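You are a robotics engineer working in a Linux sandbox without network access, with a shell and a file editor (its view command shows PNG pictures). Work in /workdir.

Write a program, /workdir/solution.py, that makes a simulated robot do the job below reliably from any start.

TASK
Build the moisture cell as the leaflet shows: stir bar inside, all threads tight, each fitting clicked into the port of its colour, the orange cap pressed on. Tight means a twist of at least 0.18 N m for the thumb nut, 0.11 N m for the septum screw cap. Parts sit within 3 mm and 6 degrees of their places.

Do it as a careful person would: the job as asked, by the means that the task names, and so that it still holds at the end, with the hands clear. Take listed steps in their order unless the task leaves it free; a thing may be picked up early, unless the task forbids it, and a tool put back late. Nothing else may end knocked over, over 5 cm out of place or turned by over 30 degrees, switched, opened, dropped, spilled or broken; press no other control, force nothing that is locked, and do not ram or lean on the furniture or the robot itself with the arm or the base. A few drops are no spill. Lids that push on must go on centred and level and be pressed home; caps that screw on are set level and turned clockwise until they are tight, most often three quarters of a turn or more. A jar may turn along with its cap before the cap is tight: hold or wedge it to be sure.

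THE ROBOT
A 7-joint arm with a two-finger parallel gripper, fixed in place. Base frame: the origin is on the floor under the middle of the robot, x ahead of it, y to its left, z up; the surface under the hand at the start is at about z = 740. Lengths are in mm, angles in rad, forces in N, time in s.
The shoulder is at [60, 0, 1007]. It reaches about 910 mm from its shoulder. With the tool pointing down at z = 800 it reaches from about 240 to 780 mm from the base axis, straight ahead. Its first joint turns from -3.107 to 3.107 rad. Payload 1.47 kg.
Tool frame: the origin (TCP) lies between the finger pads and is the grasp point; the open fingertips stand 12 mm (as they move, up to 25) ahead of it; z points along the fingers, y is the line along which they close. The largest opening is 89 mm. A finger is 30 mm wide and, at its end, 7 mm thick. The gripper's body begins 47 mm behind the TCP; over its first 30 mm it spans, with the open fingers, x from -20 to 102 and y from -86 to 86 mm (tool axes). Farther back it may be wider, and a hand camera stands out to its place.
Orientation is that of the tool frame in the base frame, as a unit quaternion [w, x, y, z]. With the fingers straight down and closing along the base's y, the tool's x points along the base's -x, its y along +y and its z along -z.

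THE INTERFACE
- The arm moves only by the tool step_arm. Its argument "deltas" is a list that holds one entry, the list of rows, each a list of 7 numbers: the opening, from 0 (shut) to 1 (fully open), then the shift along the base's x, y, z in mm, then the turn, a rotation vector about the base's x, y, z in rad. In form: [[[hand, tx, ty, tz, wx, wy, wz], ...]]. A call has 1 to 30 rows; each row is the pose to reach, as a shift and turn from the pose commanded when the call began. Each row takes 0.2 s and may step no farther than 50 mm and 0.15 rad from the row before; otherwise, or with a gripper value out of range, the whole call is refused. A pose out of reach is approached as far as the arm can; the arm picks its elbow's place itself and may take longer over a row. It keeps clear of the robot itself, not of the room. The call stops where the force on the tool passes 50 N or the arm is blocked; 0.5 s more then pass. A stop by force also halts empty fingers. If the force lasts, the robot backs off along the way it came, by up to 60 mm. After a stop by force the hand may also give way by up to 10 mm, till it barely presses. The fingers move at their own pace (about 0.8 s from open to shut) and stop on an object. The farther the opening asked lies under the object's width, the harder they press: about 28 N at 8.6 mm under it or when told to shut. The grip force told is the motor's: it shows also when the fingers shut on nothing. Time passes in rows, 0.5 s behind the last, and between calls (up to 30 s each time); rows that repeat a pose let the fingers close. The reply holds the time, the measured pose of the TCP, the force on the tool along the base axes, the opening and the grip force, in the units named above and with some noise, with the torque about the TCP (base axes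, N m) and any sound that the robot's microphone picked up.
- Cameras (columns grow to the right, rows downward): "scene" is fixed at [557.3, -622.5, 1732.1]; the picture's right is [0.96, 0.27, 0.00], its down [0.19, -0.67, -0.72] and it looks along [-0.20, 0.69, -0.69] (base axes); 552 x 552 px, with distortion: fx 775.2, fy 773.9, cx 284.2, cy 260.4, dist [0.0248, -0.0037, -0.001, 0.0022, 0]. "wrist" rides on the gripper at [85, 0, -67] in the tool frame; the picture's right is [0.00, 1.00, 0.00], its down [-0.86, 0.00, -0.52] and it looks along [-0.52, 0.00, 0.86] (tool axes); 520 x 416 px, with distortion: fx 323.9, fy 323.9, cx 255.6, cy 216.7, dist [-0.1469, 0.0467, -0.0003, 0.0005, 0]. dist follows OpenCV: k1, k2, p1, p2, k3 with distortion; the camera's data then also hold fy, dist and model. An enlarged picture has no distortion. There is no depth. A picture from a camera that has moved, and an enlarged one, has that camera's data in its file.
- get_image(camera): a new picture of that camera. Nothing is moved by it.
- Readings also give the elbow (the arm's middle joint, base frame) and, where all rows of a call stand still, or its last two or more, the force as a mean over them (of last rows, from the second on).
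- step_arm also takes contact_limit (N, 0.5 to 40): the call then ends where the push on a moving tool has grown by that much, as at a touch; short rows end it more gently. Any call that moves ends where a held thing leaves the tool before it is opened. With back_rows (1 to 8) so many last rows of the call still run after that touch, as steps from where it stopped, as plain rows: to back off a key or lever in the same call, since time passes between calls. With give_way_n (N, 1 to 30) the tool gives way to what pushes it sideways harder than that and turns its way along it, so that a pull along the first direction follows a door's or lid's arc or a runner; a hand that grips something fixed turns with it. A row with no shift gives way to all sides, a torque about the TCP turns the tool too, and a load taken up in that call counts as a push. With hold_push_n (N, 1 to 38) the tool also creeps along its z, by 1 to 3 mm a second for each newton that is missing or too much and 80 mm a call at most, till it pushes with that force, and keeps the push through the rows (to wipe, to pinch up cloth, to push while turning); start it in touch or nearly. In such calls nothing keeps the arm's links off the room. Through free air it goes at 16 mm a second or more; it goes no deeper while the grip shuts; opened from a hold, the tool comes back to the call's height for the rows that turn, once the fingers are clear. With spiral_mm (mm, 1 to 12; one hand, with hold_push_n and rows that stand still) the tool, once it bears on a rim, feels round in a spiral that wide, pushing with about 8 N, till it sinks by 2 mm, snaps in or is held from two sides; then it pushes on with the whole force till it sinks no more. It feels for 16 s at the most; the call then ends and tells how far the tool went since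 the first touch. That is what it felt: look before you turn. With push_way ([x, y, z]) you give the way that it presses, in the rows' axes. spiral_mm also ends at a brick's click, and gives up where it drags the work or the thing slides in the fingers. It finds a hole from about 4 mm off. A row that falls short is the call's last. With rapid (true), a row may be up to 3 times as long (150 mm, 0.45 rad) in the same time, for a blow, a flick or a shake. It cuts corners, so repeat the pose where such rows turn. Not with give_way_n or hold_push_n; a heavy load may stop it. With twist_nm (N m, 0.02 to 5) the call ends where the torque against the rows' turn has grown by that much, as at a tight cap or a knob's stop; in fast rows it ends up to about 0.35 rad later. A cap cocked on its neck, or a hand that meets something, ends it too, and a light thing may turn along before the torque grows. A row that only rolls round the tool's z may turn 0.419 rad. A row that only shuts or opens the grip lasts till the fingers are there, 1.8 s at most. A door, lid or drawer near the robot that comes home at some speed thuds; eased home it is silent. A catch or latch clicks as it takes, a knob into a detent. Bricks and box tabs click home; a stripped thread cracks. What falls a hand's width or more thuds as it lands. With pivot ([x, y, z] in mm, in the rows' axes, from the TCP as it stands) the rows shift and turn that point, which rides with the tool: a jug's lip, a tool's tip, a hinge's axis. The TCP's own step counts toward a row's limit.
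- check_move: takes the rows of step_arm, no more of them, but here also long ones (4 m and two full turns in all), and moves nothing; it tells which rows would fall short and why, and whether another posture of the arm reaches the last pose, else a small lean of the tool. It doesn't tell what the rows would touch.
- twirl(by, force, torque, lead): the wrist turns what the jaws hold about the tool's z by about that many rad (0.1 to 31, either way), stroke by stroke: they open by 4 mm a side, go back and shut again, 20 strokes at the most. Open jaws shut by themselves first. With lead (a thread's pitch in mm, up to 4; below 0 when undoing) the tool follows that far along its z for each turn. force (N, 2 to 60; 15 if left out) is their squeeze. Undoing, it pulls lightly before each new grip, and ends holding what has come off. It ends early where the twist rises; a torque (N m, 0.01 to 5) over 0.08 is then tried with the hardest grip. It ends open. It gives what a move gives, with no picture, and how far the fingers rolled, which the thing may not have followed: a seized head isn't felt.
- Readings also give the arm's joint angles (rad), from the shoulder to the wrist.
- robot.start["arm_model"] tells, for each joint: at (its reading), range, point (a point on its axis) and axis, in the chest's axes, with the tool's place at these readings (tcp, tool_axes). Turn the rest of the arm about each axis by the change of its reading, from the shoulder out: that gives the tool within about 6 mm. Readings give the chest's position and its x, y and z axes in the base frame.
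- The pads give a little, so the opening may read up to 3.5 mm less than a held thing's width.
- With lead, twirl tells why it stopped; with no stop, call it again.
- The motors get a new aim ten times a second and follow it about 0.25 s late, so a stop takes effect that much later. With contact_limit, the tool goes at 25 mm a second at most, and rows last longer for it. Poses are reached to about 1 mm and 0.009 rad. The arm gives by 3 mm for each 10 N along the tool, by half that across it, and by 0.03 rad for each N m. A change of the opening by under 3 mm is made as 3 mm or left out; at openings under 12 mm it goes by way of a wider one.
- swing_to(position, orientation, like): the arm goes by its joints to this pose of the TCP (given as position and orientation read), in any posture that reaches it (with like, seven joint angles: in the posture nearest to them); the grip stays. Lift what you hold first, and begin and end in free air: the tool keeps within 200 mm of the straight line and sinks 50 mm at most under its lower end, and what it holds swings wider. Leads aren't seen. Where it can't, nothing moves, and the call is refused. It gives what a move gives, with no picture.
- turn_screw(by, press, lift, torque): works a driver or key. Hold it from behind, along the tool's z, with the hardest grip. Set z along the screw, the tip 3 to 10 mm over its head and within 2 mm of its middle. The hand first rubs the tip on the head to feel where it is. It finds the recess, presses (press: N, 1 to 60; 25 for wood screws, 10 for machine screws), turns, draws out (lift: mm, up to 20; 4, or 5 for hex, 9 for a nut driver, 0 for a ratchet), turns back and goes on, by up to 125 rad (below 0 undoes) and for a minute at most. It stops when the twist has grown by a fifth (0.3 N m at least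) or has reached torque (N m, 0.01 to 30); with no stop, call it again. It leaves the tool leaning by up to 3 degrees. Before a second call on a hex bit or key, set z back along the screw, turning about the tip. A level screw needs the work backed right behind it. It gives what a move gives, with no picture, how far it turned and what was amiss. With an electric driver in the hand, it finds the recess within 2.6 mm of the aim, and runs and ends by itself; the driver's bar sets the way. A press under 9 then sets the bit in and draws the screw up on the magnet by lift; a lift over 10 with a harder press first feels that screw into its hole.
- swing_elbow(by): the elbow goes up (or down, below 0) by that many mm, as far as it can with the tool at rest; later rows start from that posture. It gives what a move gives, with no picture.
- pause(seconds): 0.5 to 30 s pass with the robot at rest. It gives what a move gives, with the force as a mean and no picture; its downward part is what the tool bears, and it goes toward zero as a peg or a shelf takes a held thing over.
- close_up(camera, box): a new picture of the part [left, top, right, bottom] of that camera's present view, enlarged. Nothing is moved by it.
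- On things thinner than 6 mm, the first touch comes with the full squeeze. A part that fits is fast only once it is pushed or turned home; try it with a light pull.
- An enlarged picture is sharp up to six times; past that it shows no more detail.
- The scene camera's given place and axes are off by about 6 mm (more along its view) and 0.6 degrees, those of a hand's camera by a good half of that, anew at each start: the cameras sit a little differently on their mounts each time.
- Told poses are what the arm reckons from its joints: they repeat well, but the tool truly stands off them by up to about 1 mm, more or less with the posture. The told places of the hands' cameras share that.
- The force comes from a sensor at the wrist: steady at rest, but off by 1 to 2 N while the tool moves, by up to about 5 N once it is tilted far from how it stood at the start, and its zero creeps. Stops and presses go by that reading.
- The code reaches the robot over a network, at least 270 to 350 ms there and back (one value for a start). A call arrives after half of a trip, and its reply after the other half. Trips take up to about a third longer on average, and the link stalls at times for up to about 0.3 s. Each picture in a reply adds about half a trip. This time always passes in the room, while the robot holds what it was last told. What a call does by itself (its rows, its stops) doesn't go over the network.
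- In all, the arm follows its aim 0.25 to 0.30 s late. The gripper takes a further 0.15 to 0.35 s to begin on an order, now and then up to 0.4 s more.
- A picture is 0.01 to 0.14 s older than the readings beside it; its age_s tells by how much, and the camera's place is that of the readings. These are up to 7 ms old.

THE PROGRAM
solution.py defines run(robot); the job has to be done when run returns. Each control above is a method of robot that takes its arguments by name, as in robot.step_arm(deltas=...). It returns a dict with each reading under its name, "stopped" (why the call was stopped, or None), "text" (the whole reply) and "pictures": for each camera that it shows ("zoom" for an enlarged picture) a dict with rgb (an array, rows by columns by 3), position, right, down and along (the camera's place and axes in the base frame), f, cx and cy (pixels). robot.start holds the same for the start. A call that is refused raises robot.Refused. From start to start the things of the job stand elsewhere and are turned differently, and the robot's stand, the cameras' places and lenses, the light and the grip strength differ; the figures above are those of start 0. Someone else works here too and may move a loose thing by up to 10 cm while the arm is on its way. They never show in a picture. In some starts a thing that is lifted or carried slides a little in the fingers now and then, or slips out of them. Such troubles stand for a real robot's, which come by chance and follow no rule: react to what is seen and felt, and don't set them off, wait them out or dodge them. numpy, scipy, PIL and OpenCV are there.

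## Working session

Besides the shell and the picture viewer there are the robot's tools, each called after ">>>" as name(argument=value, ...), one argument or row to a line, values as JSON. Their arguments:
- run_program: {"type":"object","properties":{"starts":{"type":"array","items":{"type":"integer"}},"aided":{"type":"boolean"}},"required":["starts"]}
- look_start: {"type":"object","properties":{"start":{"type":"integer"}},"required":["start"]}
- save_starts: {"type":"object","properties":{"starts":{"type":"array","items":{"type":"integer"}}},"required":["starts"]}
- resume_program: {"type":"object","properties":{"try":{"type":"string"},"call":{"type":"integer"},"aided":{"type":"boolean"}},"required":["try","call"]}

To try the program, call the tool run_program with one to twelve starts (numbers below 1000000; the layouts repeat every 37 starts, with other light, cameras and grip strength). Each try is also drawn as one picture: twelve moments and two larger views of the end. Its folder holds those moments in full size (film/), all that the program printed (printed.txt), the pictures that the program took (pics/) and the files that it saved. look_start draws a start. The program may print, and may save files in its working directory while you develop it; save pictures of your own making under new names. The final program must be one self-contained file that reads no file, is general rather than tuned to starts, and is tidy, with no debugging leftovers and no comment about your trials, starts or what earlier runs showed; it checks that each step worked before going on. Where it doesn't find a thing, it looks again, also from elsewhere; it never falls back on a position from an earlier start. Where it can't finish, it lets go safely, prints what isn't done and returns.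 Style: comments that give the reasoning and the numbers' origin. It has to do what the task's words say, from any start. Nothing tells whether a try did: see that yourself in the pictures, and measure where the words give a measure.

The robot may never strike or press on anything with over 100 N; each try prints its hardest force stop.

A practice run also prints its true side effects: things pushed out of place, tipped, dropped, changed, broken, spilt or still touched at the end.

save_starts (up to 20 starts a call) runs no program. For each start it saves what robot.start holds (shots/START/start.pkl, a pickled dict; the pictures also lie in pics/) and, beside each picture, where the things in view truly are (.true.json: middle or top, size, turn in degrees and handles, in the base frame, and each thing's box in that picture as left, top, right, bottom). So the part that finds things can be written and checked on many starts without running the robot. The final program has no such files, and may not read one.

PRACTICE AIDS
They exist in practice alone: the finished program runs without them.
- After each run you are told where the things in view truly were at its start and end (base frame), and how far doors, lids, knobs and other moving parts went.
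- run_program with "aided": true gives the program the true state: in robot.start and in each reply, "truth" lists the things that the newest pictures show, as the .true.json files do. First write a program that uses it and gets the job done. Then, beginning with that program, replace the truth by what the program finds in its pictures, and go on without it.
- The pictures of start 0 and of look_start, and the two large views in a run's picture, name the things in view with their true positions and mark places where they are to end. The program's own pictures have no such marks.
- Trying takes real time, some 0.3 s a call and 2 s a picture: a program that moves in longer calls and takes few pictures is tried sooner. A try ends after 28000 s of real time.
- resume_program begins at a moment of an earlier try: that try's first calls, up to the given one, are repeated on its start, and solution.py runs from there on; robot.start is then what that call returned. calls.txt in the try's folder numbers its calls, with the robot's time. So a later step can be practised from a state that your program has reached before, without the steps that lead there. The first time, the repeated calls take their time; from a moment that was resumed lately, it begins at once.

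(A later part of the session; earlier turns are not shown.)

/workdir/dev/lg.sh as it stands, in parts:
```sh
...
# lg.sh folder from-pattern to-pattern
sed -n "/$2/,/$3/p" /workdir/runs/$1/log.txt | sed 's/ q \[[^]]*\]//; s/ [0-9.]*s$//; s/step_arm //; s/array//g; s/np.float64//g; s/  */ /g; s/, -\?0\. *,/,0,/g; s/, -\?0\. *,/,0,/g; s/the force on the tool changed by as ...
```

>>> run_program(
  starts=[160,164,201,148,150,153,154,156,157,159,162,165],
  aided=true,
)

```text
start 160: the program ran to its end; ended at 1307 s after 526 calls; force stops 0; side effects: none; picture: runs/030_start160/film.png
truly, at the start (base frame, mm): glass cell middle [197.0, 627.0, 776.0], turned 9.0 degrees; cell stir bar middle [368.0, 514.0, 744.0], turned -114.0 degrees; seal ring middle [519.0, 703.0, 746.0], turned 122.0 degrees; cell lid middle [396.0, 297.0, 754.0], turned -51.0 degrees; septum middle [517.0, 470.0, 748.0], turned 59.0 degrees; sieve cartridge middle [654.0, 288.0, 769.0], turned 141.0 degrees; thumb nut middle [254.0, 380.0, 748.0], turned -161.0 degrees; thumb nut middle [434.0, 162.0, 748.0], turned -32.0 degrees; septum screw cap middle [208.0, 428.0, 750.0], turned 147.0 degrees; platinum electrode middle [723.0, 331.0, 798.0], turned -49.0 degrees; dosing tip middle [789.0, 256.0, 795.0], turned -49.0 degrees; drain tube middle [756.0, 293.0, 795.0], turned -49.0 degrees; port stopper middle [552.0, 226.0, 748.0], turned -136.0 degrees; drying tube middle [771.0, 68.0, 750.0], turned -81.0 degrees; drying tube cap middle [657.0, -26.0, 753.0], turned 103.0 degrees; septum stand middle [271.0, 497.0, 747.0], turned -45.0 degrees
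truly, at the end (base frame, mm): glass cell middle [514.0, 373.0, 811.0], turned -39.0 degrees; seal ring middle [513.0, 373.0, 844.0], turned 116.0 degrees; cell lid middle [516.0, 373.0, 864.0], turned -45.0 degrees; septum middle [516.0, 373.0, 879.0], turned 58.0 degrees; thumb nut middle [574.0, 342.0, 868.0], turned 145.0 degrees; thumb nut middle [484.0, 433.0, 868.0], turned 122.0 degrees; septum screw cap middle [516.0, 373.0, 880.0], turned 121.0 degrees; platinum electrode middle [503.0, 398.0, 862.0], turned -113.0 degrees; dosing tip middle [541.0, 360.0, 859.0], turned 20.0 degrees; drain tube middle [488.0, 369.0, 859.0], turned -86.0 degrees; port stopper middle [512.0, 346.0, 877.0], turned -36.0 degrees; drying tube middle [536.0, 393.0, 885.0], turned 148.0 degrees; drying tube cap middle [536.0, 393.0, 922.0], turned 139.0 degrees; sieve stand middle [523.0, 134.0, 753.0], turned -52.0 degrees; septum stand middle [271.0, 497.0, 747.0], turned -45.0 degrees; electrode holder stand middle [756.0, 293.0, 772.0], turned -49.0 degrees
The moisture cell is built.

start 164: the program ran to its end; ended at 1256 s after 507 calls; force stops 0; side effects: none; picture: runs/030_start164/film.png
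truly, at the start (base frame, mm): glass cell middle [176.0, 798.0, 776.0], turned 55.0 degrees; cell stir bar middle [47.0, 551.0, 744.0], turned -55.0 degrees; seal ring middle [87.0, 700.0, 746.0], turned -15.0 degrees; cell lid middle [273.0, 390.0, 754.0], turned 139.0 degrees; septum middle [371.0, 557.0, 748.0], turned 98.0 degrees; sieve cartridge middle [410.0, 153.0, 748.0], turned -59.0 degrees; thumb nut middle [380.0, 249.0, 748.0], turned -28.0 degrees; thumb nut middle [306.0, 729.0, 748.0], turned 143.0 degrees; septum screw cap middle [301.0, 526.0, 750.0], turned -40.0 degrees; platinum electrode middle [639.0, 365.0, 798.0], turned -42.0 degrees; dosing tip middle [713.0, 298.0, 795.0], turned -42.0 degrees; drain tube middle [676.0, 332.0, 795.0], turned -42.0 degrees; port stopper middle [544.0, 344.0, 748.0], turned 160.0 degrees; drying tube middle [609.0, 469.0, 750.0], turned 70.0 degrees; drying tube cap middle [467.0, 306.0, 753.0], turned -54.0 degrees; septum stand middle [200.0, 568.0, 747.0], turned -45.0 degrees
truly, at the end (base frame, mm): glass cell middle [444.0, 445.0, 811.0], turned -123.0 degrees; cell stir bar middle [457.0, 448.0, 783.0], turned 46.0 degrees; seal ring middle [445.0, 444.0, 844.0], turned -59.0 degrees; cell lid middle [444.0, 444.0, 864.0], turned -45.0 degrees; septum middle [445.0, 445.0, 879.0], turned -28.0 degrees; thumb nut middle [503.0, 413.0, 868.0], turned 122.0 degrees; thumb nut middle [413.0, 503.0, 868.0], turned 145.0 degrees; septum screw cap middle [444.0, 444.0, 880.0], turned -44.0 degrees; platinum electrode middle [432.0, 469.0, 862.0], turned 23.0 degrees; dosing tip middle [469.0, 432.0, 859.0], turned 19.0 degrees; drain tube middle [417.0, 440.0, 859.0], turned -85.0 degrees; port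 stopper middle [440.0, 417.0, 877.0], turned 161.0 degrees; drying tube middle [464.0, 464.0, 885.0], turned -59.0 degrees; drying tube cap middle [464.0, 464.0, 922.0], turned 72.0 degrees; sieve stand middle [453.0, 206.0, 753.0], turned -59.0 degrees; septum stand middle [200.0, 568.0, 747.0], turned -45.0 degrees
The moisture cell is built.

start 201: the program ran to its end; ended at 1270 s after 489 calls; force stops 0; side effects: none; picture: runs/030_start201/film.png
truly, at the start (base frame, mm): glass cell middle [176.0, 798.0, 776.0], turned 55.0 degrees; cell stir bar middle [47.0, 551.0, 744.0], turned -55.0 degrees; seal ring middle [87.0, 700.0, 746.0], turned -15.0 degrees; cell lid middle [273.0, 390.0, 754.0], turned 139.0 degrees; septum middle [371.0, 557.0, 748.0], turned 98.0 degrees; sieve cartridge middle [410.0, 153.0, 748.0], turned -59.0 degrees; thumb nut middle [380.0, 249.0, 748.0], turned -28.0 degrees; thumb nut middle [306.0, 729.0, 748.0], turned 143.0 degrees; septum screw cap middle [301.0, 526.0, 750.0], turned -40.0 degrees; platinum electrode middle [639.0, 365.0, 798.0], turned -42.0 degrees; dosing tip middle [713.0, 298.0, 795.0], turned -42.0 degrees; drain tube middle [676.0, 332.0, 795.0], turned -42.0 degrees; port stopper middle [544.0, 344.0, 748.0], turned 160.0 degrees; drying tube middle [609.0, 469.0, 750.0], turned 70.0 degrees; drying tube cap middle [467.0, 306.0, 753.0], turned -54.0 degrees; septum stand middle [200.0, 568.0, 747.0], turned -45.0 degrees
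truly, at the end (base frame, mm): glass cell middle [445.0, 444.0, 811.0], turned -124.0 degrees; cell stir bar middle [451.0, 441.0, 783.0], turned -154.0 degrees; seal ring middle [445.0, 445.0, 844.0], turned 70.0 degrees; cell lid middle [445.0, 443.0, 864.0], turned -45.0 degrees; septum middle [445.0, 443.0, 879.0], turned 53.0 degrees; thumb nut middle [503.0, 413.0, 868.0], turned -17.0 degrees; thumb nut middle [413.0, 503.0, 868.0], turned 119.0 degrees; septum screw cap middle [445.0, 443.0, 880.0], turned -46.0 degrees; platinum electrode middle [432.0, 468.0, 862.0], turned 163.0 degrees; dosing tip middle [470.0, 431.0, 859.0], turned 60.0 degrees; drain tube middle [417.0, 439.0, 859.0], turned -26.0 degrees; port stopper middle [440.0, 416.0, 877.0], turned 177.0 degrees; drying tube middle [464.0, 463.0, 885.0], turned -56.0 degrees; drying tube cap middle [464.0, 463.0, 922.0], turned 6.0 degrees; sieve stand middle [453.0, 206.0, 753.0], turned -59.0 degrees; septum stand middle [200.0, 568.0, 747.0], turned -45.0 degrees
The moisture cell is built.

start 148: the program ran to its end; ended at 1132 s after 438 calls; force stops 0; side effects: none; picture: runs/030_start148/film.png
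truly, at the start (base frame, mm): glass cell middle [275.0, 526.0, 776.0], turned 127.0 degrees; cell stir bar middle [179.0, 551.0, 744.0], turned -128.0 degrees; seal ring middle [132.0, 706.0, 746.0], turned -159.0 degrees; cell lid middle [218.0, 284.0, 754.0], turned -63.0 degrees; septum middle [116.0, 377.0, 748.0], turned -105.0 degrees; sieve cartridge middle [505.0, 352.0, 769.0], turned -48.0 degrees; thumb nut middle [340.0, 176.0, 748.0], turned 20.0 degrees; thumb nut middle [244.0, 425.0, 748.0], turned -157.0 degrees; septum screw cap middle [36.0, 594.0, 750.0], turned 139.0 degrees; platinum electrode middle [589.0, 323.0, 798.0], turned -58.0 degrees; dosing tip middle [642.0, 238.0, 795.0], turned -58.0 degrees; drain tube middle [615.0, 280.0, 795.0], turned -58.0 degrees; port stopper middle [358.0, 251.0, 748.0], turned -73.0 degrees; drying tube middle [493.0, -2.0, 750.0], turned 42.0 degrees; drying tube cap middle [419.0, 204.0, 753.0], turned 132.0 degrees; septum stand middle [129.0, 497.0, 747.0], turned -45.0 degrees
truly, at the end (base frame, mm): glass cell middle [374.0, 374.0, 811.0], turned 99.0 degrees; cell lid middle [374.0, 373.0, 864.0], turned -45.0 degrees; thumb nut middle [433.0, 342.0, 868.0], turned -44.0 degrees; thumb nut middle [342.0, 433.0, 868.0], turned 155.0 degrees; septum screw cap middle [374.0, 373.0, 880.0], turned -179.0 degrees; platinum electrode middle [361.0, 398.0, 862.0], turned -77.0 degrees; dosing tip middle [399.0, 360.0, 859.0], turned 101.0 degrees; drain tube middle [346.0, 369.0, 859.0], turned 10.0 degrees; port stopper middle [370.0, 345.0, 877.0], turned -74.0 degrees; drying tube middle [393.0, 393.0, 885.0], turned -46.0 degrees; drying tube cap middle [393.0, 393.0, 922.0], turned -130.0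 degrees; moisture cell leaflet middle [523.0, 618.0, 873.0], turned -49.0 degrees; sieve stand middle [384.0, 115.0, 753.0], turned -45.0 degrees; septum stand middle [129.0, 497.0, 747.0], turned -45.0 degrees; electrode holder stand middle [615.0, 280.0, 772.0], turned -58.0 degrees; stopper stand middle [515.0, 133.0, 754.0], turned -45.0 degrees
The moisture cell is built.

start 150: the program ran to its end; ended at 1238 s after 472 calls; force stops 0; side effects: none; picture: runs/030_start150/film.png
truly, at the start (base frame, mm): glass cell middle [227.0, 564.0, 776.0], turned 73.0 degrees; cell stir bar middle [132.0, 373.0, 744.0], turned -100.0 degrees; seal ring middle [187.0, 745.0, 746.0], turned -147.0 degrees; cell lid middle [270.0, 247.0, 754.0], turned -118.0 degrees; septum middle [185.0, 438.0, 748.0], turned -62.0 degrees; sieve cartridge middle [479.0, 342.0, 769.0], turned 176.0 degrees; thumb nut middle [103.0, 343.0, 748.0], turned -139.0 degrees; thumb nut middle [64.0, 648.0, 748.0], turned -77.0 degrees; septum screw cap middle [-11.0, 471.0, 750.0], turned -2.0 degrees; platinum electrode middle [599.0, 256.0, 798.0], turned -26.0 degrees; dosing tip middle [689.0, 212.0, 795.0], turned -26.0 degrees; drain tube middle [644.0, 234.0, 795.0], turned -26.0 degrees; port stopper middle [539.0, 333.0, 748.0], turned -7.0 degrees; drying tube middle [428.0, 218.0, 750.0], turned 31.0 degrees; drying tube cap middle [614.0, 94.0, 753.0], turned -107.0 degrees; sieve stand middle [384.0, 115.0, 753.0], turned -45.0 degrees
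truly, at the end (base frame, mm): glass cell middle [374.0, 374.0, 811.0], turned 67.0 degrees; cell lid middle [374.0, 374.0, 864.0], turned -45.0 degrees; septum middle [374.0, 374.0, 879.0], turned -85.0 degrees; thumb nut middle [433.0, 342.0, 868.0], turned 176.0 degrees; thumb nut middle [342.0, 433.0, 868.0], turned -101.0 degrees; septum screw cap middle [374.0, 374.0, 880.0], turned -39.0 degrees; platinum electrode middle [361.0, 399.0, 862.0], turned 44.0 degrees; dosing tip middle [399.0, 361.0, 859.0], turned -138.0 degrees; drain tube middle [346.0, 369.0, 859.0], turned 128.0 degrees; port stopper middle [370.0, 346.0, 877.0], turned -59.0 degrees; drying tube middle [394.0, 393.0, 885.0], turned -32.0 degrees; drying tube cap middle [394.0, 393.0, 922.0], turned -42.0 degrees; moisture cell leaflet middle [475.0, 610.0, 873.0], turned -43.0 degrees; sieve stand middle [384.0, 115.0, 753.0], turned -45.0 degrees; septum stand middle [129.0, 497.0, 747.0], turned -45.0 degrees; stopper stand middle [517.0, 171.0, 754.0], turned -49.0 degrees
The moisture cell is built.

start 153: the program ran to its end; ended at 1214 s after 463 calls; force stops 0; side effects: none; picture: runs/030_start153/film.png
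truly, at the start (base frame, mm): glass cell middle [526.0, 477.0, 776.0], turned 135.0 degrees; cell stir bar middle [400.0, 569.0, 744.0], turned 21.0 degrees; seal ring middle [159.0, 643.0, 746.0], turned -149.0 degrees; cell lid middle [364.0, 254.0, 754.0], turned -52.0 degrees; septum middle [264.0, 322.0, 748.0], turned 161.0 degrees; sieve cartridge middle [517.0, 242.0, 748.0], turned -42.0 degrees; thumb nut middle [363.0, 450.0, 748.0], turned -126.0 degrees; thumb nut middle [287.0, 674.0, 748.0], turned -103.0 degrees; septum screw cap middle [89.0, 576.0, 750.0], turned 104.0 degrees; platinum electrode middle [647.0, 205.0, 798.0], turned -53.0 degrees; dosing tip middle [706.0, 125.0, 795.0], turned -53.0 degrees; drain tube middle [677.0, 165.0, 795.0], turned -53.0 degrees; port stopper middle [731.0, 225.0, 748.0], turned 165.0 degrees; drying tube middle [602.0, -43.0, 750.0], turned 44.0 degrees; drying tube cap middle [576.0, 26.0, 753.0], turned -88.0 degrees; septum stand middle [235.0, 462.0, 747.0], turned -45.0 degrees
truly, at the end (base frame, mm): glass cell middle [480.0, 339.0, 811.0], turned -132.0 degrees; cell stir bar middle [471.0, 346.0, 783.0], turned 42.0 degrees; seal ring middle [480.0, 339.0, 844.0], turned -161.0 degrees; cell lid middle [479.0, 339.0, 864.0], turned -45.0 degrees; thumb nut middle [539.0, 307.0, 868.0], turned -42.0 degrees; thumb nut middle [448.0, 397.0, 868.0], turned 41.0 degrees; septum screw cap middle [479.0, 339.0, 880.0], turned 162.0 degrees; platinum electrode middle [466.0, 364.0, 862.0], turned 32.0 degrees; dosing tip middle [504.0, 326.0, 859.0], turned -70.0 degrees; drain tube middle [451.0, 334.0, 859.0], turned 125.0 degrees; port stopper middle [474.0, 311.0, 877.0], turned -71.0 degrees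; drying tube middle [499.0, 359.0, 886.0], turned 149.0 degrees; drying tube cap middle [499.0, 359.0, 922.0], turned 69.0 degrees; septum stand middle [235.0, 462.0, 747.0], turned -45.0 degrees; sieve stand middle [490.0, 80.0, 753.0], turned -45.0 degrees; moisture cell leaflet middle [681.0, 554.0, 873.0], turned -47.0 degrees
The moisture cell is built.

start 154: the program ran to its end; ended at 942 s after 312 calls; force stops 0; side effects: none; picture: runs/030_start154/film.png
truly, at the start (base frame, mm): glass cell middle [380.0, 608.0, 776.0], turned 32.0 degrees; cell stir bar middle [166.0, 687.0, 744.0], turned -110.0 degrees; seal ring middle [62.0, 629.0, 746.0], turned 151.0 degrees; cell lid middle [308.0, 383.0, 754.0], turned -64.0 degrees; septum middle [234.0, 783.0, 748.0], turned 146.0 degrees; sieve cartridge middle [587.0, 106.0, 769.0], turned -149.0 degrees; thumb nut middle [323.0, 721.0, 748.0], turned -18.0 degrees; thumb nut middle [248.0, 717.0, 748.0], turned -163.0 degrees; septum screw cap middle [311.0, 537.0, 750.0], turned 103.0 degrees; platinum electrode middle [609.0, 297.0, 798.0], turned -41.0 degrees; dosing tip middle [684.0, 231.0, 795.0], turned -41.0 degrees; drain tube middle [647.0, 264.0, 795.0], turned -41.0 degrees; port stopper middle [658.0, 372.0, 748.0], turned 108.0 degrees; drying tube middle [379.0, 281.0, 750.0], turned 44.0 degrees; drying tube cap middle [425.0, 280.0, 753.0], turned 9.0 degrees; septum stand middle [200.0, 568.0, 747.0], turned -45.0 degrees
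truly, at the end (base frame, mm): glass cell middle [445.0, 445.0, 811.0], turned -37.0 degrees; cell stir bar middle [447.0, 436.0, 783.0], turned -154.0 degrees; seal ring middle [445.0, 445.0, 844.0], turned 77.0 degrees; cell lid middle [445.0, 445.0, 864.0], turned -45.0 degrees; septum middle [445.0, 445.0, 879.0], turned -139.0 degrees; thumb nut middle [413.0, 503.0, 868.0], turned -22.0 degrees; thumb nut middle [503.0, 413.0, 868.0], turned 168.0 degrees; septum screw cap middle [445.0, 445.0, 880.0], turned 93.0 degrees; platinum electrode middle [609.0, 297.0, 798.0], turned -41.0 degrees; dosing tip middle [684.0, 231.0, 795.0], turned -41.0 degrees; drain tube middle [647.0, 264.0, 795.0], turned -41.0 degrees; port stopper middle [658.0, 372.0, 748.0], turned 108.0 degrees; drying tube middle [379.0, 281.0, 750.0], turned 44.0 degrees; drying tube cap middle [425.0, 280.0, 753.0], turned 9.0 degrees; sieve stand middle [455.0, 186.0, 753.0], turned -45.0 degrees; stopper stand middle [585.0, 204.0, 754.0], turned -45.0 degrees
Trying again: the hand stopped on its way up (stopped in row 2: the held thing left the tool; the commanded pose is now the measured one).
Trying again: swing_to was refused: it found no way there; nothing moved.
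Trying again: swing_to was refused: it found no way there; nothing moved.
Trying again: swing_to was refused: it found no way there; nothing moved.
Trying again: swing_to was refused: it found no way there; nothing moved.
Trying again: swing_to was refused: it found no way there; nothing moved.
Trying again: swing_to was refused: it found no way there; nothing moved.
Stopped: swing_to was refused: it found no way there; nothing moved. Not done: drying tube, sieve cartridge, orange cap, dosing tip, electrode, port stopper, drain tube.

start 156: the program ran to its end; ended at 1084 s after 421 calls; force stops 0; side effects: none; picture: runs/030_start156/film.png
truly, at the start (base frame, mm): glass cell middle [381.0, 589.0, 776.0], turned 103.0 degrees; cell stir bar middle [158.0, 586.0, 744.0], turned -151.0 degrees; seal ring middle [276.0, 721.0, 746.0], turned -21.0 degrees; cell lid middle [337.0, 264.0, 754.0], turned -13.0 degrees; septum middle [129.0, 559.0, 748.0], turned 125.0 degrees; sieve cartridge middle [256.0, 368.0, 769.0], turned 57.0 degrees; thumb nut middle [139.0, 453.0, 748.0], turned 29.0 degrees; thumb nut middle [109.0, 661.0, 748.0], turned -141.0 degrees; septum screw cap middle [287.0, 440.0, 750.0], turned -147.0 degrees; platinum electrode middle [654.0, 201.0, 798.0], turned -54.0 degrees; dosing tip middle [713.0, 121.0, 795.0], turned -54.0 degrees; drain tube middle [683.0, 161.0, 795.0], turned -54.0 degrees; port stopper middle [628.0, 348.0, 748.0], turned -63.0 degrees; drying tube middle [753.0, 263.0, 750.0], turned -22.0 degrees; drying tube cap middle [557.0, 467.0, 753.0], turned 87.0 degrees; septum stand middle [200.0, 497.0, 747.0], turned -45.0 degrees
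truly, at the end (base frame, mm): glass cell middle [445.0, 374.0, 811.0], turned 71.0 degrees; cell stir bar middle [451.0, 365.0, 783.0], turned 27.0 degrees; seal ring middle [446.0, 373.0, 844.0], turned -10.0 degrees; cell lid middle [444.0, 373.0, 864.0], turned -45.0 degrees; septum middle [445.0, 373.0, 879.0], turned 43.0 degrees; thumb nut middle [503.0, 342.0, 868.0], turned -50.0 degrees; thumb nut middle [413.0, 433.0, 868.0], turned 149.0 degrees; septum screw cap middle [444.0, 373.0, 880.0], turned 151.0 degrees; platinum electrode middle [432.0, 398.0, 862.0], turned 172.0 degrees; dosing tip middle [469.0, 360.0, 859.0], turned 17.0 degrees; drain tube middle [417.0, 369.0, 859.0], turned -78.0 degrees; port stopper middle [440.0, 346.0, 877.0], turned -75.0 degrees; drying tube middle [464.0, 393.0, 885.0], turned -134.0 degrees; drying tube cap middle [464.0, 393.0, 922.0], turned 38.0 degrees; sieve stand middle [455.0, 115.0, 753.0], turned -45.0 degrees; septum stand middle [200.0, 497.0, 747.0], turned -45.0 degrees
The moisture cell is built.

start 157: the program ran to its end; ended at 1125 s after 457 calls; force stops 1, the hardest at 50 N; side effects: none; picture: runs/030_start157/film.png
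truly, at the start (base frame, mm): glass cell middle [370.0, 560.0, 776.0], turned 98.0 degrees; cell stir bar middle [152.0, 573.0, 744.0], turned 20.0 degrees; seal ring middle [226.0, 691.0, 746.0], turned 17.0 degrees; cell lid middle [348.0, 353.0, 754.0], turned -57.0 degrees; septum middle [237.0, 329.0, 748.0], turned -90.0 degrees; sieve cartridge middle [459.0, 254.0, 769.0], turned -134.0 degrees; thumb nut middle [70.0, 586.0, 748.0], turned -171.0 degrees; thumb nut middle [149.0, 505.0, 748.0], turned 96.0 degrees; septum screw cap middle [213.0, 406.0, 750.0], turned 21.0 degrees; platinum electrode middle [670.0, 331.0, 798.0], turned -63.0 degrees; dosing tip middle [716.0, 242.0, 795.0], turned -63.0 degrees; drain tube middle [693.0, 286.0, 795.0], turned -63.0 degrees; port stopper middle [366.0, 212.0, 748.0], turned -151.0 degrees; drying tube middle [605.0, 329.0, 750.0], turned -3.0 degrees; drying tube cap middle [565.0, 76.0, 753.0], turned -149.0 degrees; septum stand middle [235.0, 532.0, 747.0], turned -45.0 degrees
truly, at the end (base frame, mm): glass cell middle [479.0, 409.0, 811.0], turned 84.0 degrees; seal ring middle [479.0, 410.0, 844.0], turned -24.0 degrees; cell lid middle [479.0, 409.0, 864.0], turned -45.0 degrees; septum middle [479.0, 409.0, 879.0], turned -114.0 degrees; thumb nut middle [448.0, 468.0, 868.0], turned 93.0 degrees; thumb nut middle [539.0, 378.0, 868.0], turned 46.0 degrees; septum screw cap middle [479.0, 409.0, 880.0], turned 1.0 degrees; platinum electrode middle [467.0, 434.0, 862.0], turned -84.0 degrees; dosing tip middle [504.0, 396.0, 859.0], turned 0.0 degrees; drain tube middle [452.0, 405.0, 859.0], turned -47.0 degrees; port stopper middle [475.0, 381.0, 877.0], turned -75.0 degrees; drying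 tube middle [499.0, 429.0, 885.0], turned 134.0 degrees; drying tube cap middle [499.0, 429.0, 922.0], turned -106.0 degrees; stopper stand middle [595.0, 236.0, 754.0], turned -63.0 degrees; septum stand middle [235.0, 532.0, 747.0], turned -45.0 degrees; sieve stand middle [490.0, 151.0, 753.0], turned -45.0 degrees
The moisture cell is built.

start 159: the program ran to its end; ended at 1132 s after 456 calls; force stops 0; side effects: none; picture: runs/030_start159/film.png
truly, at the start (base frame, mm): glass cell middle [387.0, 556.0, 776.0], turned -145.0 degrees; cell stir bar middle [282.0, 494.0, 744.0], turned -141.0 degrees; seal ring middle [71.0, 603.0, 746.0], turned -166.0 degrees; cell lid middle [309.0, 301.0, 754.0], turned 145.0 degrees; septum middle [284.0, 446.0, 748.0], turned -150.0 degrees; sieve cartridge middle [415.0, 221.0, 769.0], turned -27.0 degrees; thumb nut middle [185.0, 404.0, 748.0], turned -132.0 degrees; thumb nut middle [232.0, 574.0, 748.0], turned -43.0 degrees; septum screw cap middle [129.0, 379.0, 750.0], turned -100.0 degrees; platinum electrode middle [628.0, 289.0, 798.0], turned -50.0 degrees; dosing tip middle [692.0, 213.0, 795.0], turned -50.0 degrees; drain tube middle [660.0, 251.0, 795.0], turned -50.0 degrees; port stopper middle [462.0, 36.0, 748.0], turned 139.0 degrees; drying tube middle [536.0, 154.0, 750.0], turned 130.0 degrees; drying tube cap middle [384.0, 157.0, 753.0], turned -20.0 degrees; sieve stand middle [455.0, 115.0, 753.0], turned -45.0 degrees
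truly, at the end (base frame, mm): glass cell middle [445.0, 374.0, 811.0], turned -137.0 degrees; cell stir bar middle [445.0, 374.0, 783.0], turned -151.0 degrees; cell lid middle [444.0, 373.0, 864.0], turned -45.0 degrees; septum middle [444.0, 373.0, 879.0], turned -161.0 degrees; thumb nut middle [503.0, 342.0, 868.0], turned 179.0 degrees; thumb nut middle [413.0, 433.0, 868.0], turned -72.0 degrees; septum screw cap middle [444.0, 373.0, 880.0], turned -16.0 degrees; platinum electrode middle [431.0, 398.0, 862.0], turned -142.0 degrees; dosing tip middle [469.0, 360.0, 859.0], turned 55.0 degrees; drain tube middle [416.0, 369.0, 859.0], turned -63.0 degrees; port stopper middle [440.0, 345.0, 877.0], turned -71.0 degrees; drying tube middle [464.0, 393.0, 885.0], turned -2.0 degrees; drying tube cap middle [464.0, 393.0, 922.0], turned 141.0 degrees; moisture cell leaflet middle [622.0, 588.0, 873.0], turned -47.0 degrees; electrode holder stand middle [660.0, 251.0, 772.0], turned -50.0 degrees; sieve stand middle [455.0, 115.0, 753.0], turned -45.0 degrees
The moisture cell is built.

start 162: the program ran to its end; ended at 1158 s after 452 calls; force stops 0; side effects: none; picture: runs/030_start162/film.png
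truly, at the start (base frame, mm): glass cell middle [58.0, 523.0, 776.0], turned -67.0 degrees; seal ring middle [215.0, 659.0, 746.0], turned 180.0 degrees; cell lid middle [359.0, 176.0, 754.0], turned 107.0 degrees; septum middle [89.0, 433.0, 748.0], turned -131.0 degrees; sieve cartridge middle [444.0, 90.0, 769.0], turned -70.0 degrees; thumb nut middle [526.0, 362.0, 748.0], turned 58.0 degrees; thumb nut middle [416.0, 487.0, 748.0], turned -111.0 degrees; septum screw cap middle [244.0, 318.0, 750.0], turned -148.0 degrees; platinum electrode middle [674.0, 192.0, 798.0], turned -27.0 degrees; dosing tip middle [763.0, 146.0, 795.0], turned -27.0 degrees; drain tube middle [719.0, 169.0, 795.0], turned -27.0 degrees; port stopper middle [618.0, -27.0, 748.0], turned 46.0 degrees; drying tube middle [718.0, 32.0, 751.0], turned -6.0 degrees; drying tube cap middle [716.0, -67.0, 753.0], turned -58.0 degrees; sieve stand middle [455.0, 45.0, 753.0], turned -45.0 degrees; stopper stand middle [630.0, 63.0, 754.0], turned -41.0 degrees
truly, at the end (base frame, mm): glass cell middle [444.0, 303.0, 811.0], turned -115.0 degrees; cell lid middle [445.0, 303.0, 864.0], turned -45.0 degrees; thumb nut middle [503.0, 272.0, 868.0], turned -10.0 degrees; thumb nut middle [413.0, 362.0, 868.0], turned -118.0 degrees; septum screw cap middle [445.0, 303.0, 880.0], turned -170.0 degrees; platinum electrode middle [432.0, 328.0, 862.0], turned 17.0 degrees; dosing tip middle [470.0, 291.0, 859.0], turned 44.0 degrees; drain tube middle [417.0, 299.0, 859.0], turned 56.0 degrees; port stopper middle [440.0, 276.0, 877.0], turned -75.0 degrees; drying tube middle [464.0, 323.0, 885.0], turned 21.0 degrees; drying tube cap middle [464.0, 323.0, 922.0], turned 6.0 degrees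; moisture cell leaflet middle [672.0, 468.0, 873.0], turned -49.0 degrees; sieve stand middle [455.0, 45.0, 753.0], turned -45.0 degrees; septum stand middle [200.0, 426.0, 747.0], turned -45.0 degrees; electrode holder stand middle [719.0, 169.0, 772.0], turned -27.0 degrees; stopper stand middle [630.0, 63.0, 754.0], turned -41.0 degrees
The moisture cell is built.

start 165: the program ran to its end; ended at 1152 s after 453 calls; force stops 0; side effects: none; picture: runs/030_start165/film.png
truly, at the start (base frame, mm): glass cell middle [208.0, 589.0, 776.0], turned 128.0 degrees; cell stir bar middle [104.0, 408.0, 744.0], turned -112.0 degrees; seal ring middle [-12.0, 649.0, 746.0], turned 19.0 degrees; cell lid middle [221.0, 305.0, 754.0], turned 167.0 degrees; septum middle [46.0, 430.0, 748.0], turned 92.0 degrees; sieve cartridge middle [399.0, 284.0, 769.0], turned 52.0 degrees; thumb nut middle [378.0, 218.0, 748.0], turned 78.0 degrees; thumb nut middle [154.0, 444.0, 748.0], turned 115.0 degrees; septum screw cap middle [201.0, 489.0, 750.0], turned -37.0 degrees; platinum electrode middle [516.0, 278.0, 798.0], turned -48.0 degrees; dosing tip middle [582.0, 203.0, 795.0], turned -48.0 degrees; drain tube middle [549.0, 240.0, 795.0], turned -48.0 degrees; port stopper middle [608.0, 134.0, 748.0], turned -158.0 degrees; drying tube middle [646.0, 289.0, 750.0], turned -72.0 degrees; drying tube cap middle [488.0, 49.0, 753.0], turned 45.0 degrees; electrode holder stand middle [549.0, 240.0, 772.0], turned -48.0 degrees
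truly, at the end (base frame, mm): glass cell middle [339.0, 409.0, 811.0], turned 131.0 degrees; cell stir bar middle [328.0, 394.0, 783.0], turned -125.0 degrees; cell lid middle [338.0, 409.0, 864.0], turned -45.0 degrees; thumb nut middle [397.0, 378.0, 868.0], turned 7.0 degrees; thumb nut middle [307.0, 468.0, 868.0], turned 125.0 degrees; septum screw cap middle [338.0, 409.0, 880.0], turned -43.0 degrees; platinum electrode middle [326.0, 434.0, 862.0], turned -132.0 degrees; dosing tip middle [363.0, 396.0, 859.0], turned 62.0 degrees; drain tube middle [310.0, 405.0, 859.0], turned -43.0 degrees; port stopper middle [334.0, 381.0, 877.0], turned -74.0 degrees; drying tube middle [358.0, 429.0, 885.0], turned 149.0 degrees; drying tube cap middle [358.0, 429.0, 922.0], turned 117.0 degrees; moisture cell leaflet middle [444.0, 632.0, 873.0], turned -37.0 degrees; septum stand middle [94.0, 532.0, 747.0], turned -45.0 degrees; sieve stand middle [349.0, 151.0, 753.0], turned -45.0 degrees; electrode holder stand middle [548.0, 240.0, 772.0], turned -49.0 degrees
The moisture cell is built.
```

```bash
cd /workdir; awk '/DONE septum screw cap/{c=1} c' runs/030_start154/log.txt | sed -e 's/F \[.*q \[/q [/' -e 's/np.float64//g' -e 's/array//g' -e 's/\([0-9]\.[0-9][0-9][0-9]\)[0-9]*/\1/g'| cut -c1-150 | head -70
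```

```text
# DONE septum screw cap
# plan drying tube ((3.270), (2.237), (0.007), ([ 0.83,  0.  , -0.56]), ([ 1.,  0., 41.]))
278 step_arm (2, ([0.39, 0.  , 0.  , 0.  , 0.  , 0.  , 0.  ]), {}) t 907.4 p [444.0, 444.5, 945.7] F [0.72, -0.46, 0.61] T [0.04, 0.08, -0.01] w 36.0 
279 swing_to {} t 909.6 p [393.2, 514.1, 960.4] q [0.108, 0.37, 0.822, 1.925, 0.595, 0.634, 1.569] dq 0.00 4.8s
280 swing_to {} t 911.5 p [398.3, 455.0, 965.9] q [-0.553, 0.318, 1.538, 2.274, 1.251, 0.136, 1.478] dq 0.03 4.0s
281 swing_to {} t 913.3 p [356.8, 262.6, 882.1] q [-1.178, 0.323, 2.232, 2.641, 1.789, -0.414, 1.48] dq 0.06 3.9s
281 swing_to REFUSED swing_to was refused: it found no way there; nothing moved
282 swing_to {} t 915.3 p [375.6, 251.3, 844.9] q [-0.84, 0.321, 1.827, 2.754, 1.281, -0.475, 1.941] dq 0.04 3.5s
282 swing_to REFUSED swing_to was refused: it found no way there; nothing moved
282 swing_to REFUSED swing_to was refused: it found no way there; nothing moved
# TROUBLE swing_to was refused: it found no way there; nothing moved
# plan drying tube ((3.270), (2.237), (0.007), ([ 0.83,  0.  , -0.56]), ([ 1.,  0., 41.]))
283 step_arm (2, ([0.39, 0.  , 0.  , 0.  , 0.  , 0.  , 0.  ]), {}) t 918.4 p [375.6, 251.4, 845.1] F [0.54, -0.8, 1.28] T [0.02, 0.14, 0.08] w 36.0 0.
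283 swing_to REFUSED swing_to was refused: it found no way there; nothing moved
283 swing_to REFUSED swing_to was refused: it found no way there; nothing moved
284 swing_to {} t 920.4 p [376.0, 253.3, 836.5] q [-0.75, 0.318, 1.724, 2.773, 1.175, -0.487, 2.04] dq 0.04 2.2s
284 swing_to REFUSED swing_to was refused: it found no way there; nothing moved
# TROUBLE swing_to was refused: it found no way there; nothing moved
# plan drying tube ((3.270), (2.237), (0.007), ([ 0.83,  0.  , -0.56]), ([ 1.,  0., 41.]))
285 step_arm (2, ([0.39, 0.  , 0.  , 0.  , 0.  , 0.  , 0.  ]), {}) t 923.2 p [376.0, 253.3, 836.6] F [0.63, -0.67, 1.42] T [0.0, 0.17, 0.06] w 36.0 0.
285 swing_to REFUSED swing_to was refused: it found no way there; nothing moved
285 swing_to REFUSED swing_to was refused: it found no way there; nothing moved
285 swing_to REFUSED swing_to was refused: it found no way there; nothing moved
# TROUBLE swing_to was refused: it found no way there; nothing moved
# plan drying tube ((3.270), (2.237), (0.007), ([ 0.83,  0.  , -0.56]), ([ 1.,  0., 41.]))
286 step_arm (2, ([0.39, 0.  , 0.  , 0.  , 0.  , 0.  , 0.  ]), {}) t 926.8 p [376.0, 253.3, 836.6] F [0.61, -0.68, 1.39] T [0.02, 0.17, 0.08] w 36.0 0
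286 swing_to REFUSED swing_to was refused: it found no way there; nothing moved
286 swing_to REFUSED swing_to was refused: it found no way there; nothing moved
286 swing_to REFUSED swing_to was refused: it found no way there; nothing moved
# TROUBLE swing_to was refused: it found no way there; nothing moved
# plan drying tube ((3.270), (2.237), (0.007), ([ 0.83,  0.  , -0.56]), ([ 1.,  0., 41.]))
287 step_arm (2, ([0.39, 0.  , 0.  , 0.  , 0.  , 0.  , 0.  ]), {}) t 930.2 p [376.0, 253.3, 836.6] F [0.64, -0.7, 1.41] T [0.01, 0.16, 0.07] w 36.0 0.
287 swing_to REFUSED swing_to was refused: it found no way there; nothing moved
287 swing_to REFUSED swing_to was refused: it found no way there; nothing moved
287 swing_to REFUSED swing_to was refused: it found no way there; nothing moved
# TROUBLE swing_to was refused: it found no way there; nothing moved
# plan drying tube ((3.270), (2.237), (0.007), ([ 0.83,  0.  , -0.56]), ([ 1.,  0., 41.]))
288 step_arm (2, ([0.39, 0.  , 0.  , 0.  , 0.  , 0.  , 0.  ]), {}) t 933.9 p [376.0, 253.3, 836.6] F [0.65, -0.67, 1.4] T [0.02, 0.16, 0.08] w 36.0 0.
288 swing_to REFUSED swing_to was refused: it found no way there; nothing moved
288 swing_to REFUSED swing_to was refused: it found no way there; nothing moved
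288 swing_to REFUSED swing_to was refused: it found no way there; nothing moved
# TROUBLE swing_to was refused: it found no way there; nothing moved
# plan drying tube ((3.270), (2.237), (0.007), ([ 0.83,  0.  , -0.56]), ([ 1.,  0., 41.]))
289 step_arm (2, ([0.39, 0.  , 0.  , 0.  , 0.  , 0.  , 0.  ]), {}) t 937.6 p [376.0, 253.3, 836.6] F [0.68, -0.65, 1.39] T [0.01, 0.13, 0.06] w 36.0 0
289 swing_to REFUSED swing_to was refused: it found no way there; nothing moved
289 swing_to REFUSED swing_to was refused: it found no way there; nothing moved
289 swing_to REFUSED swing_to was refused: it found no way there; nothing moved
290 step_arm (1, ([0.39, 0.  , 0.  , 0.  , 0.  , 0.  , 0.  ]), {}) t 939.8 p [376.0, 253.3, 836.6] F [0.7, -0.63, 1.37] T [0.0, 0.16, 0.06] w 36.0 0.0
291 step_arm (2, ([1., 0., 0., 0., 0., 0., 0.]), {}) t 941.6 p [376.0, 253.2, 836.6] F [0.69, -0.65, 1.38] T [-0.01, 0.16, 0.06] w 88.8 0.0 3.6s
END 2684.367
```

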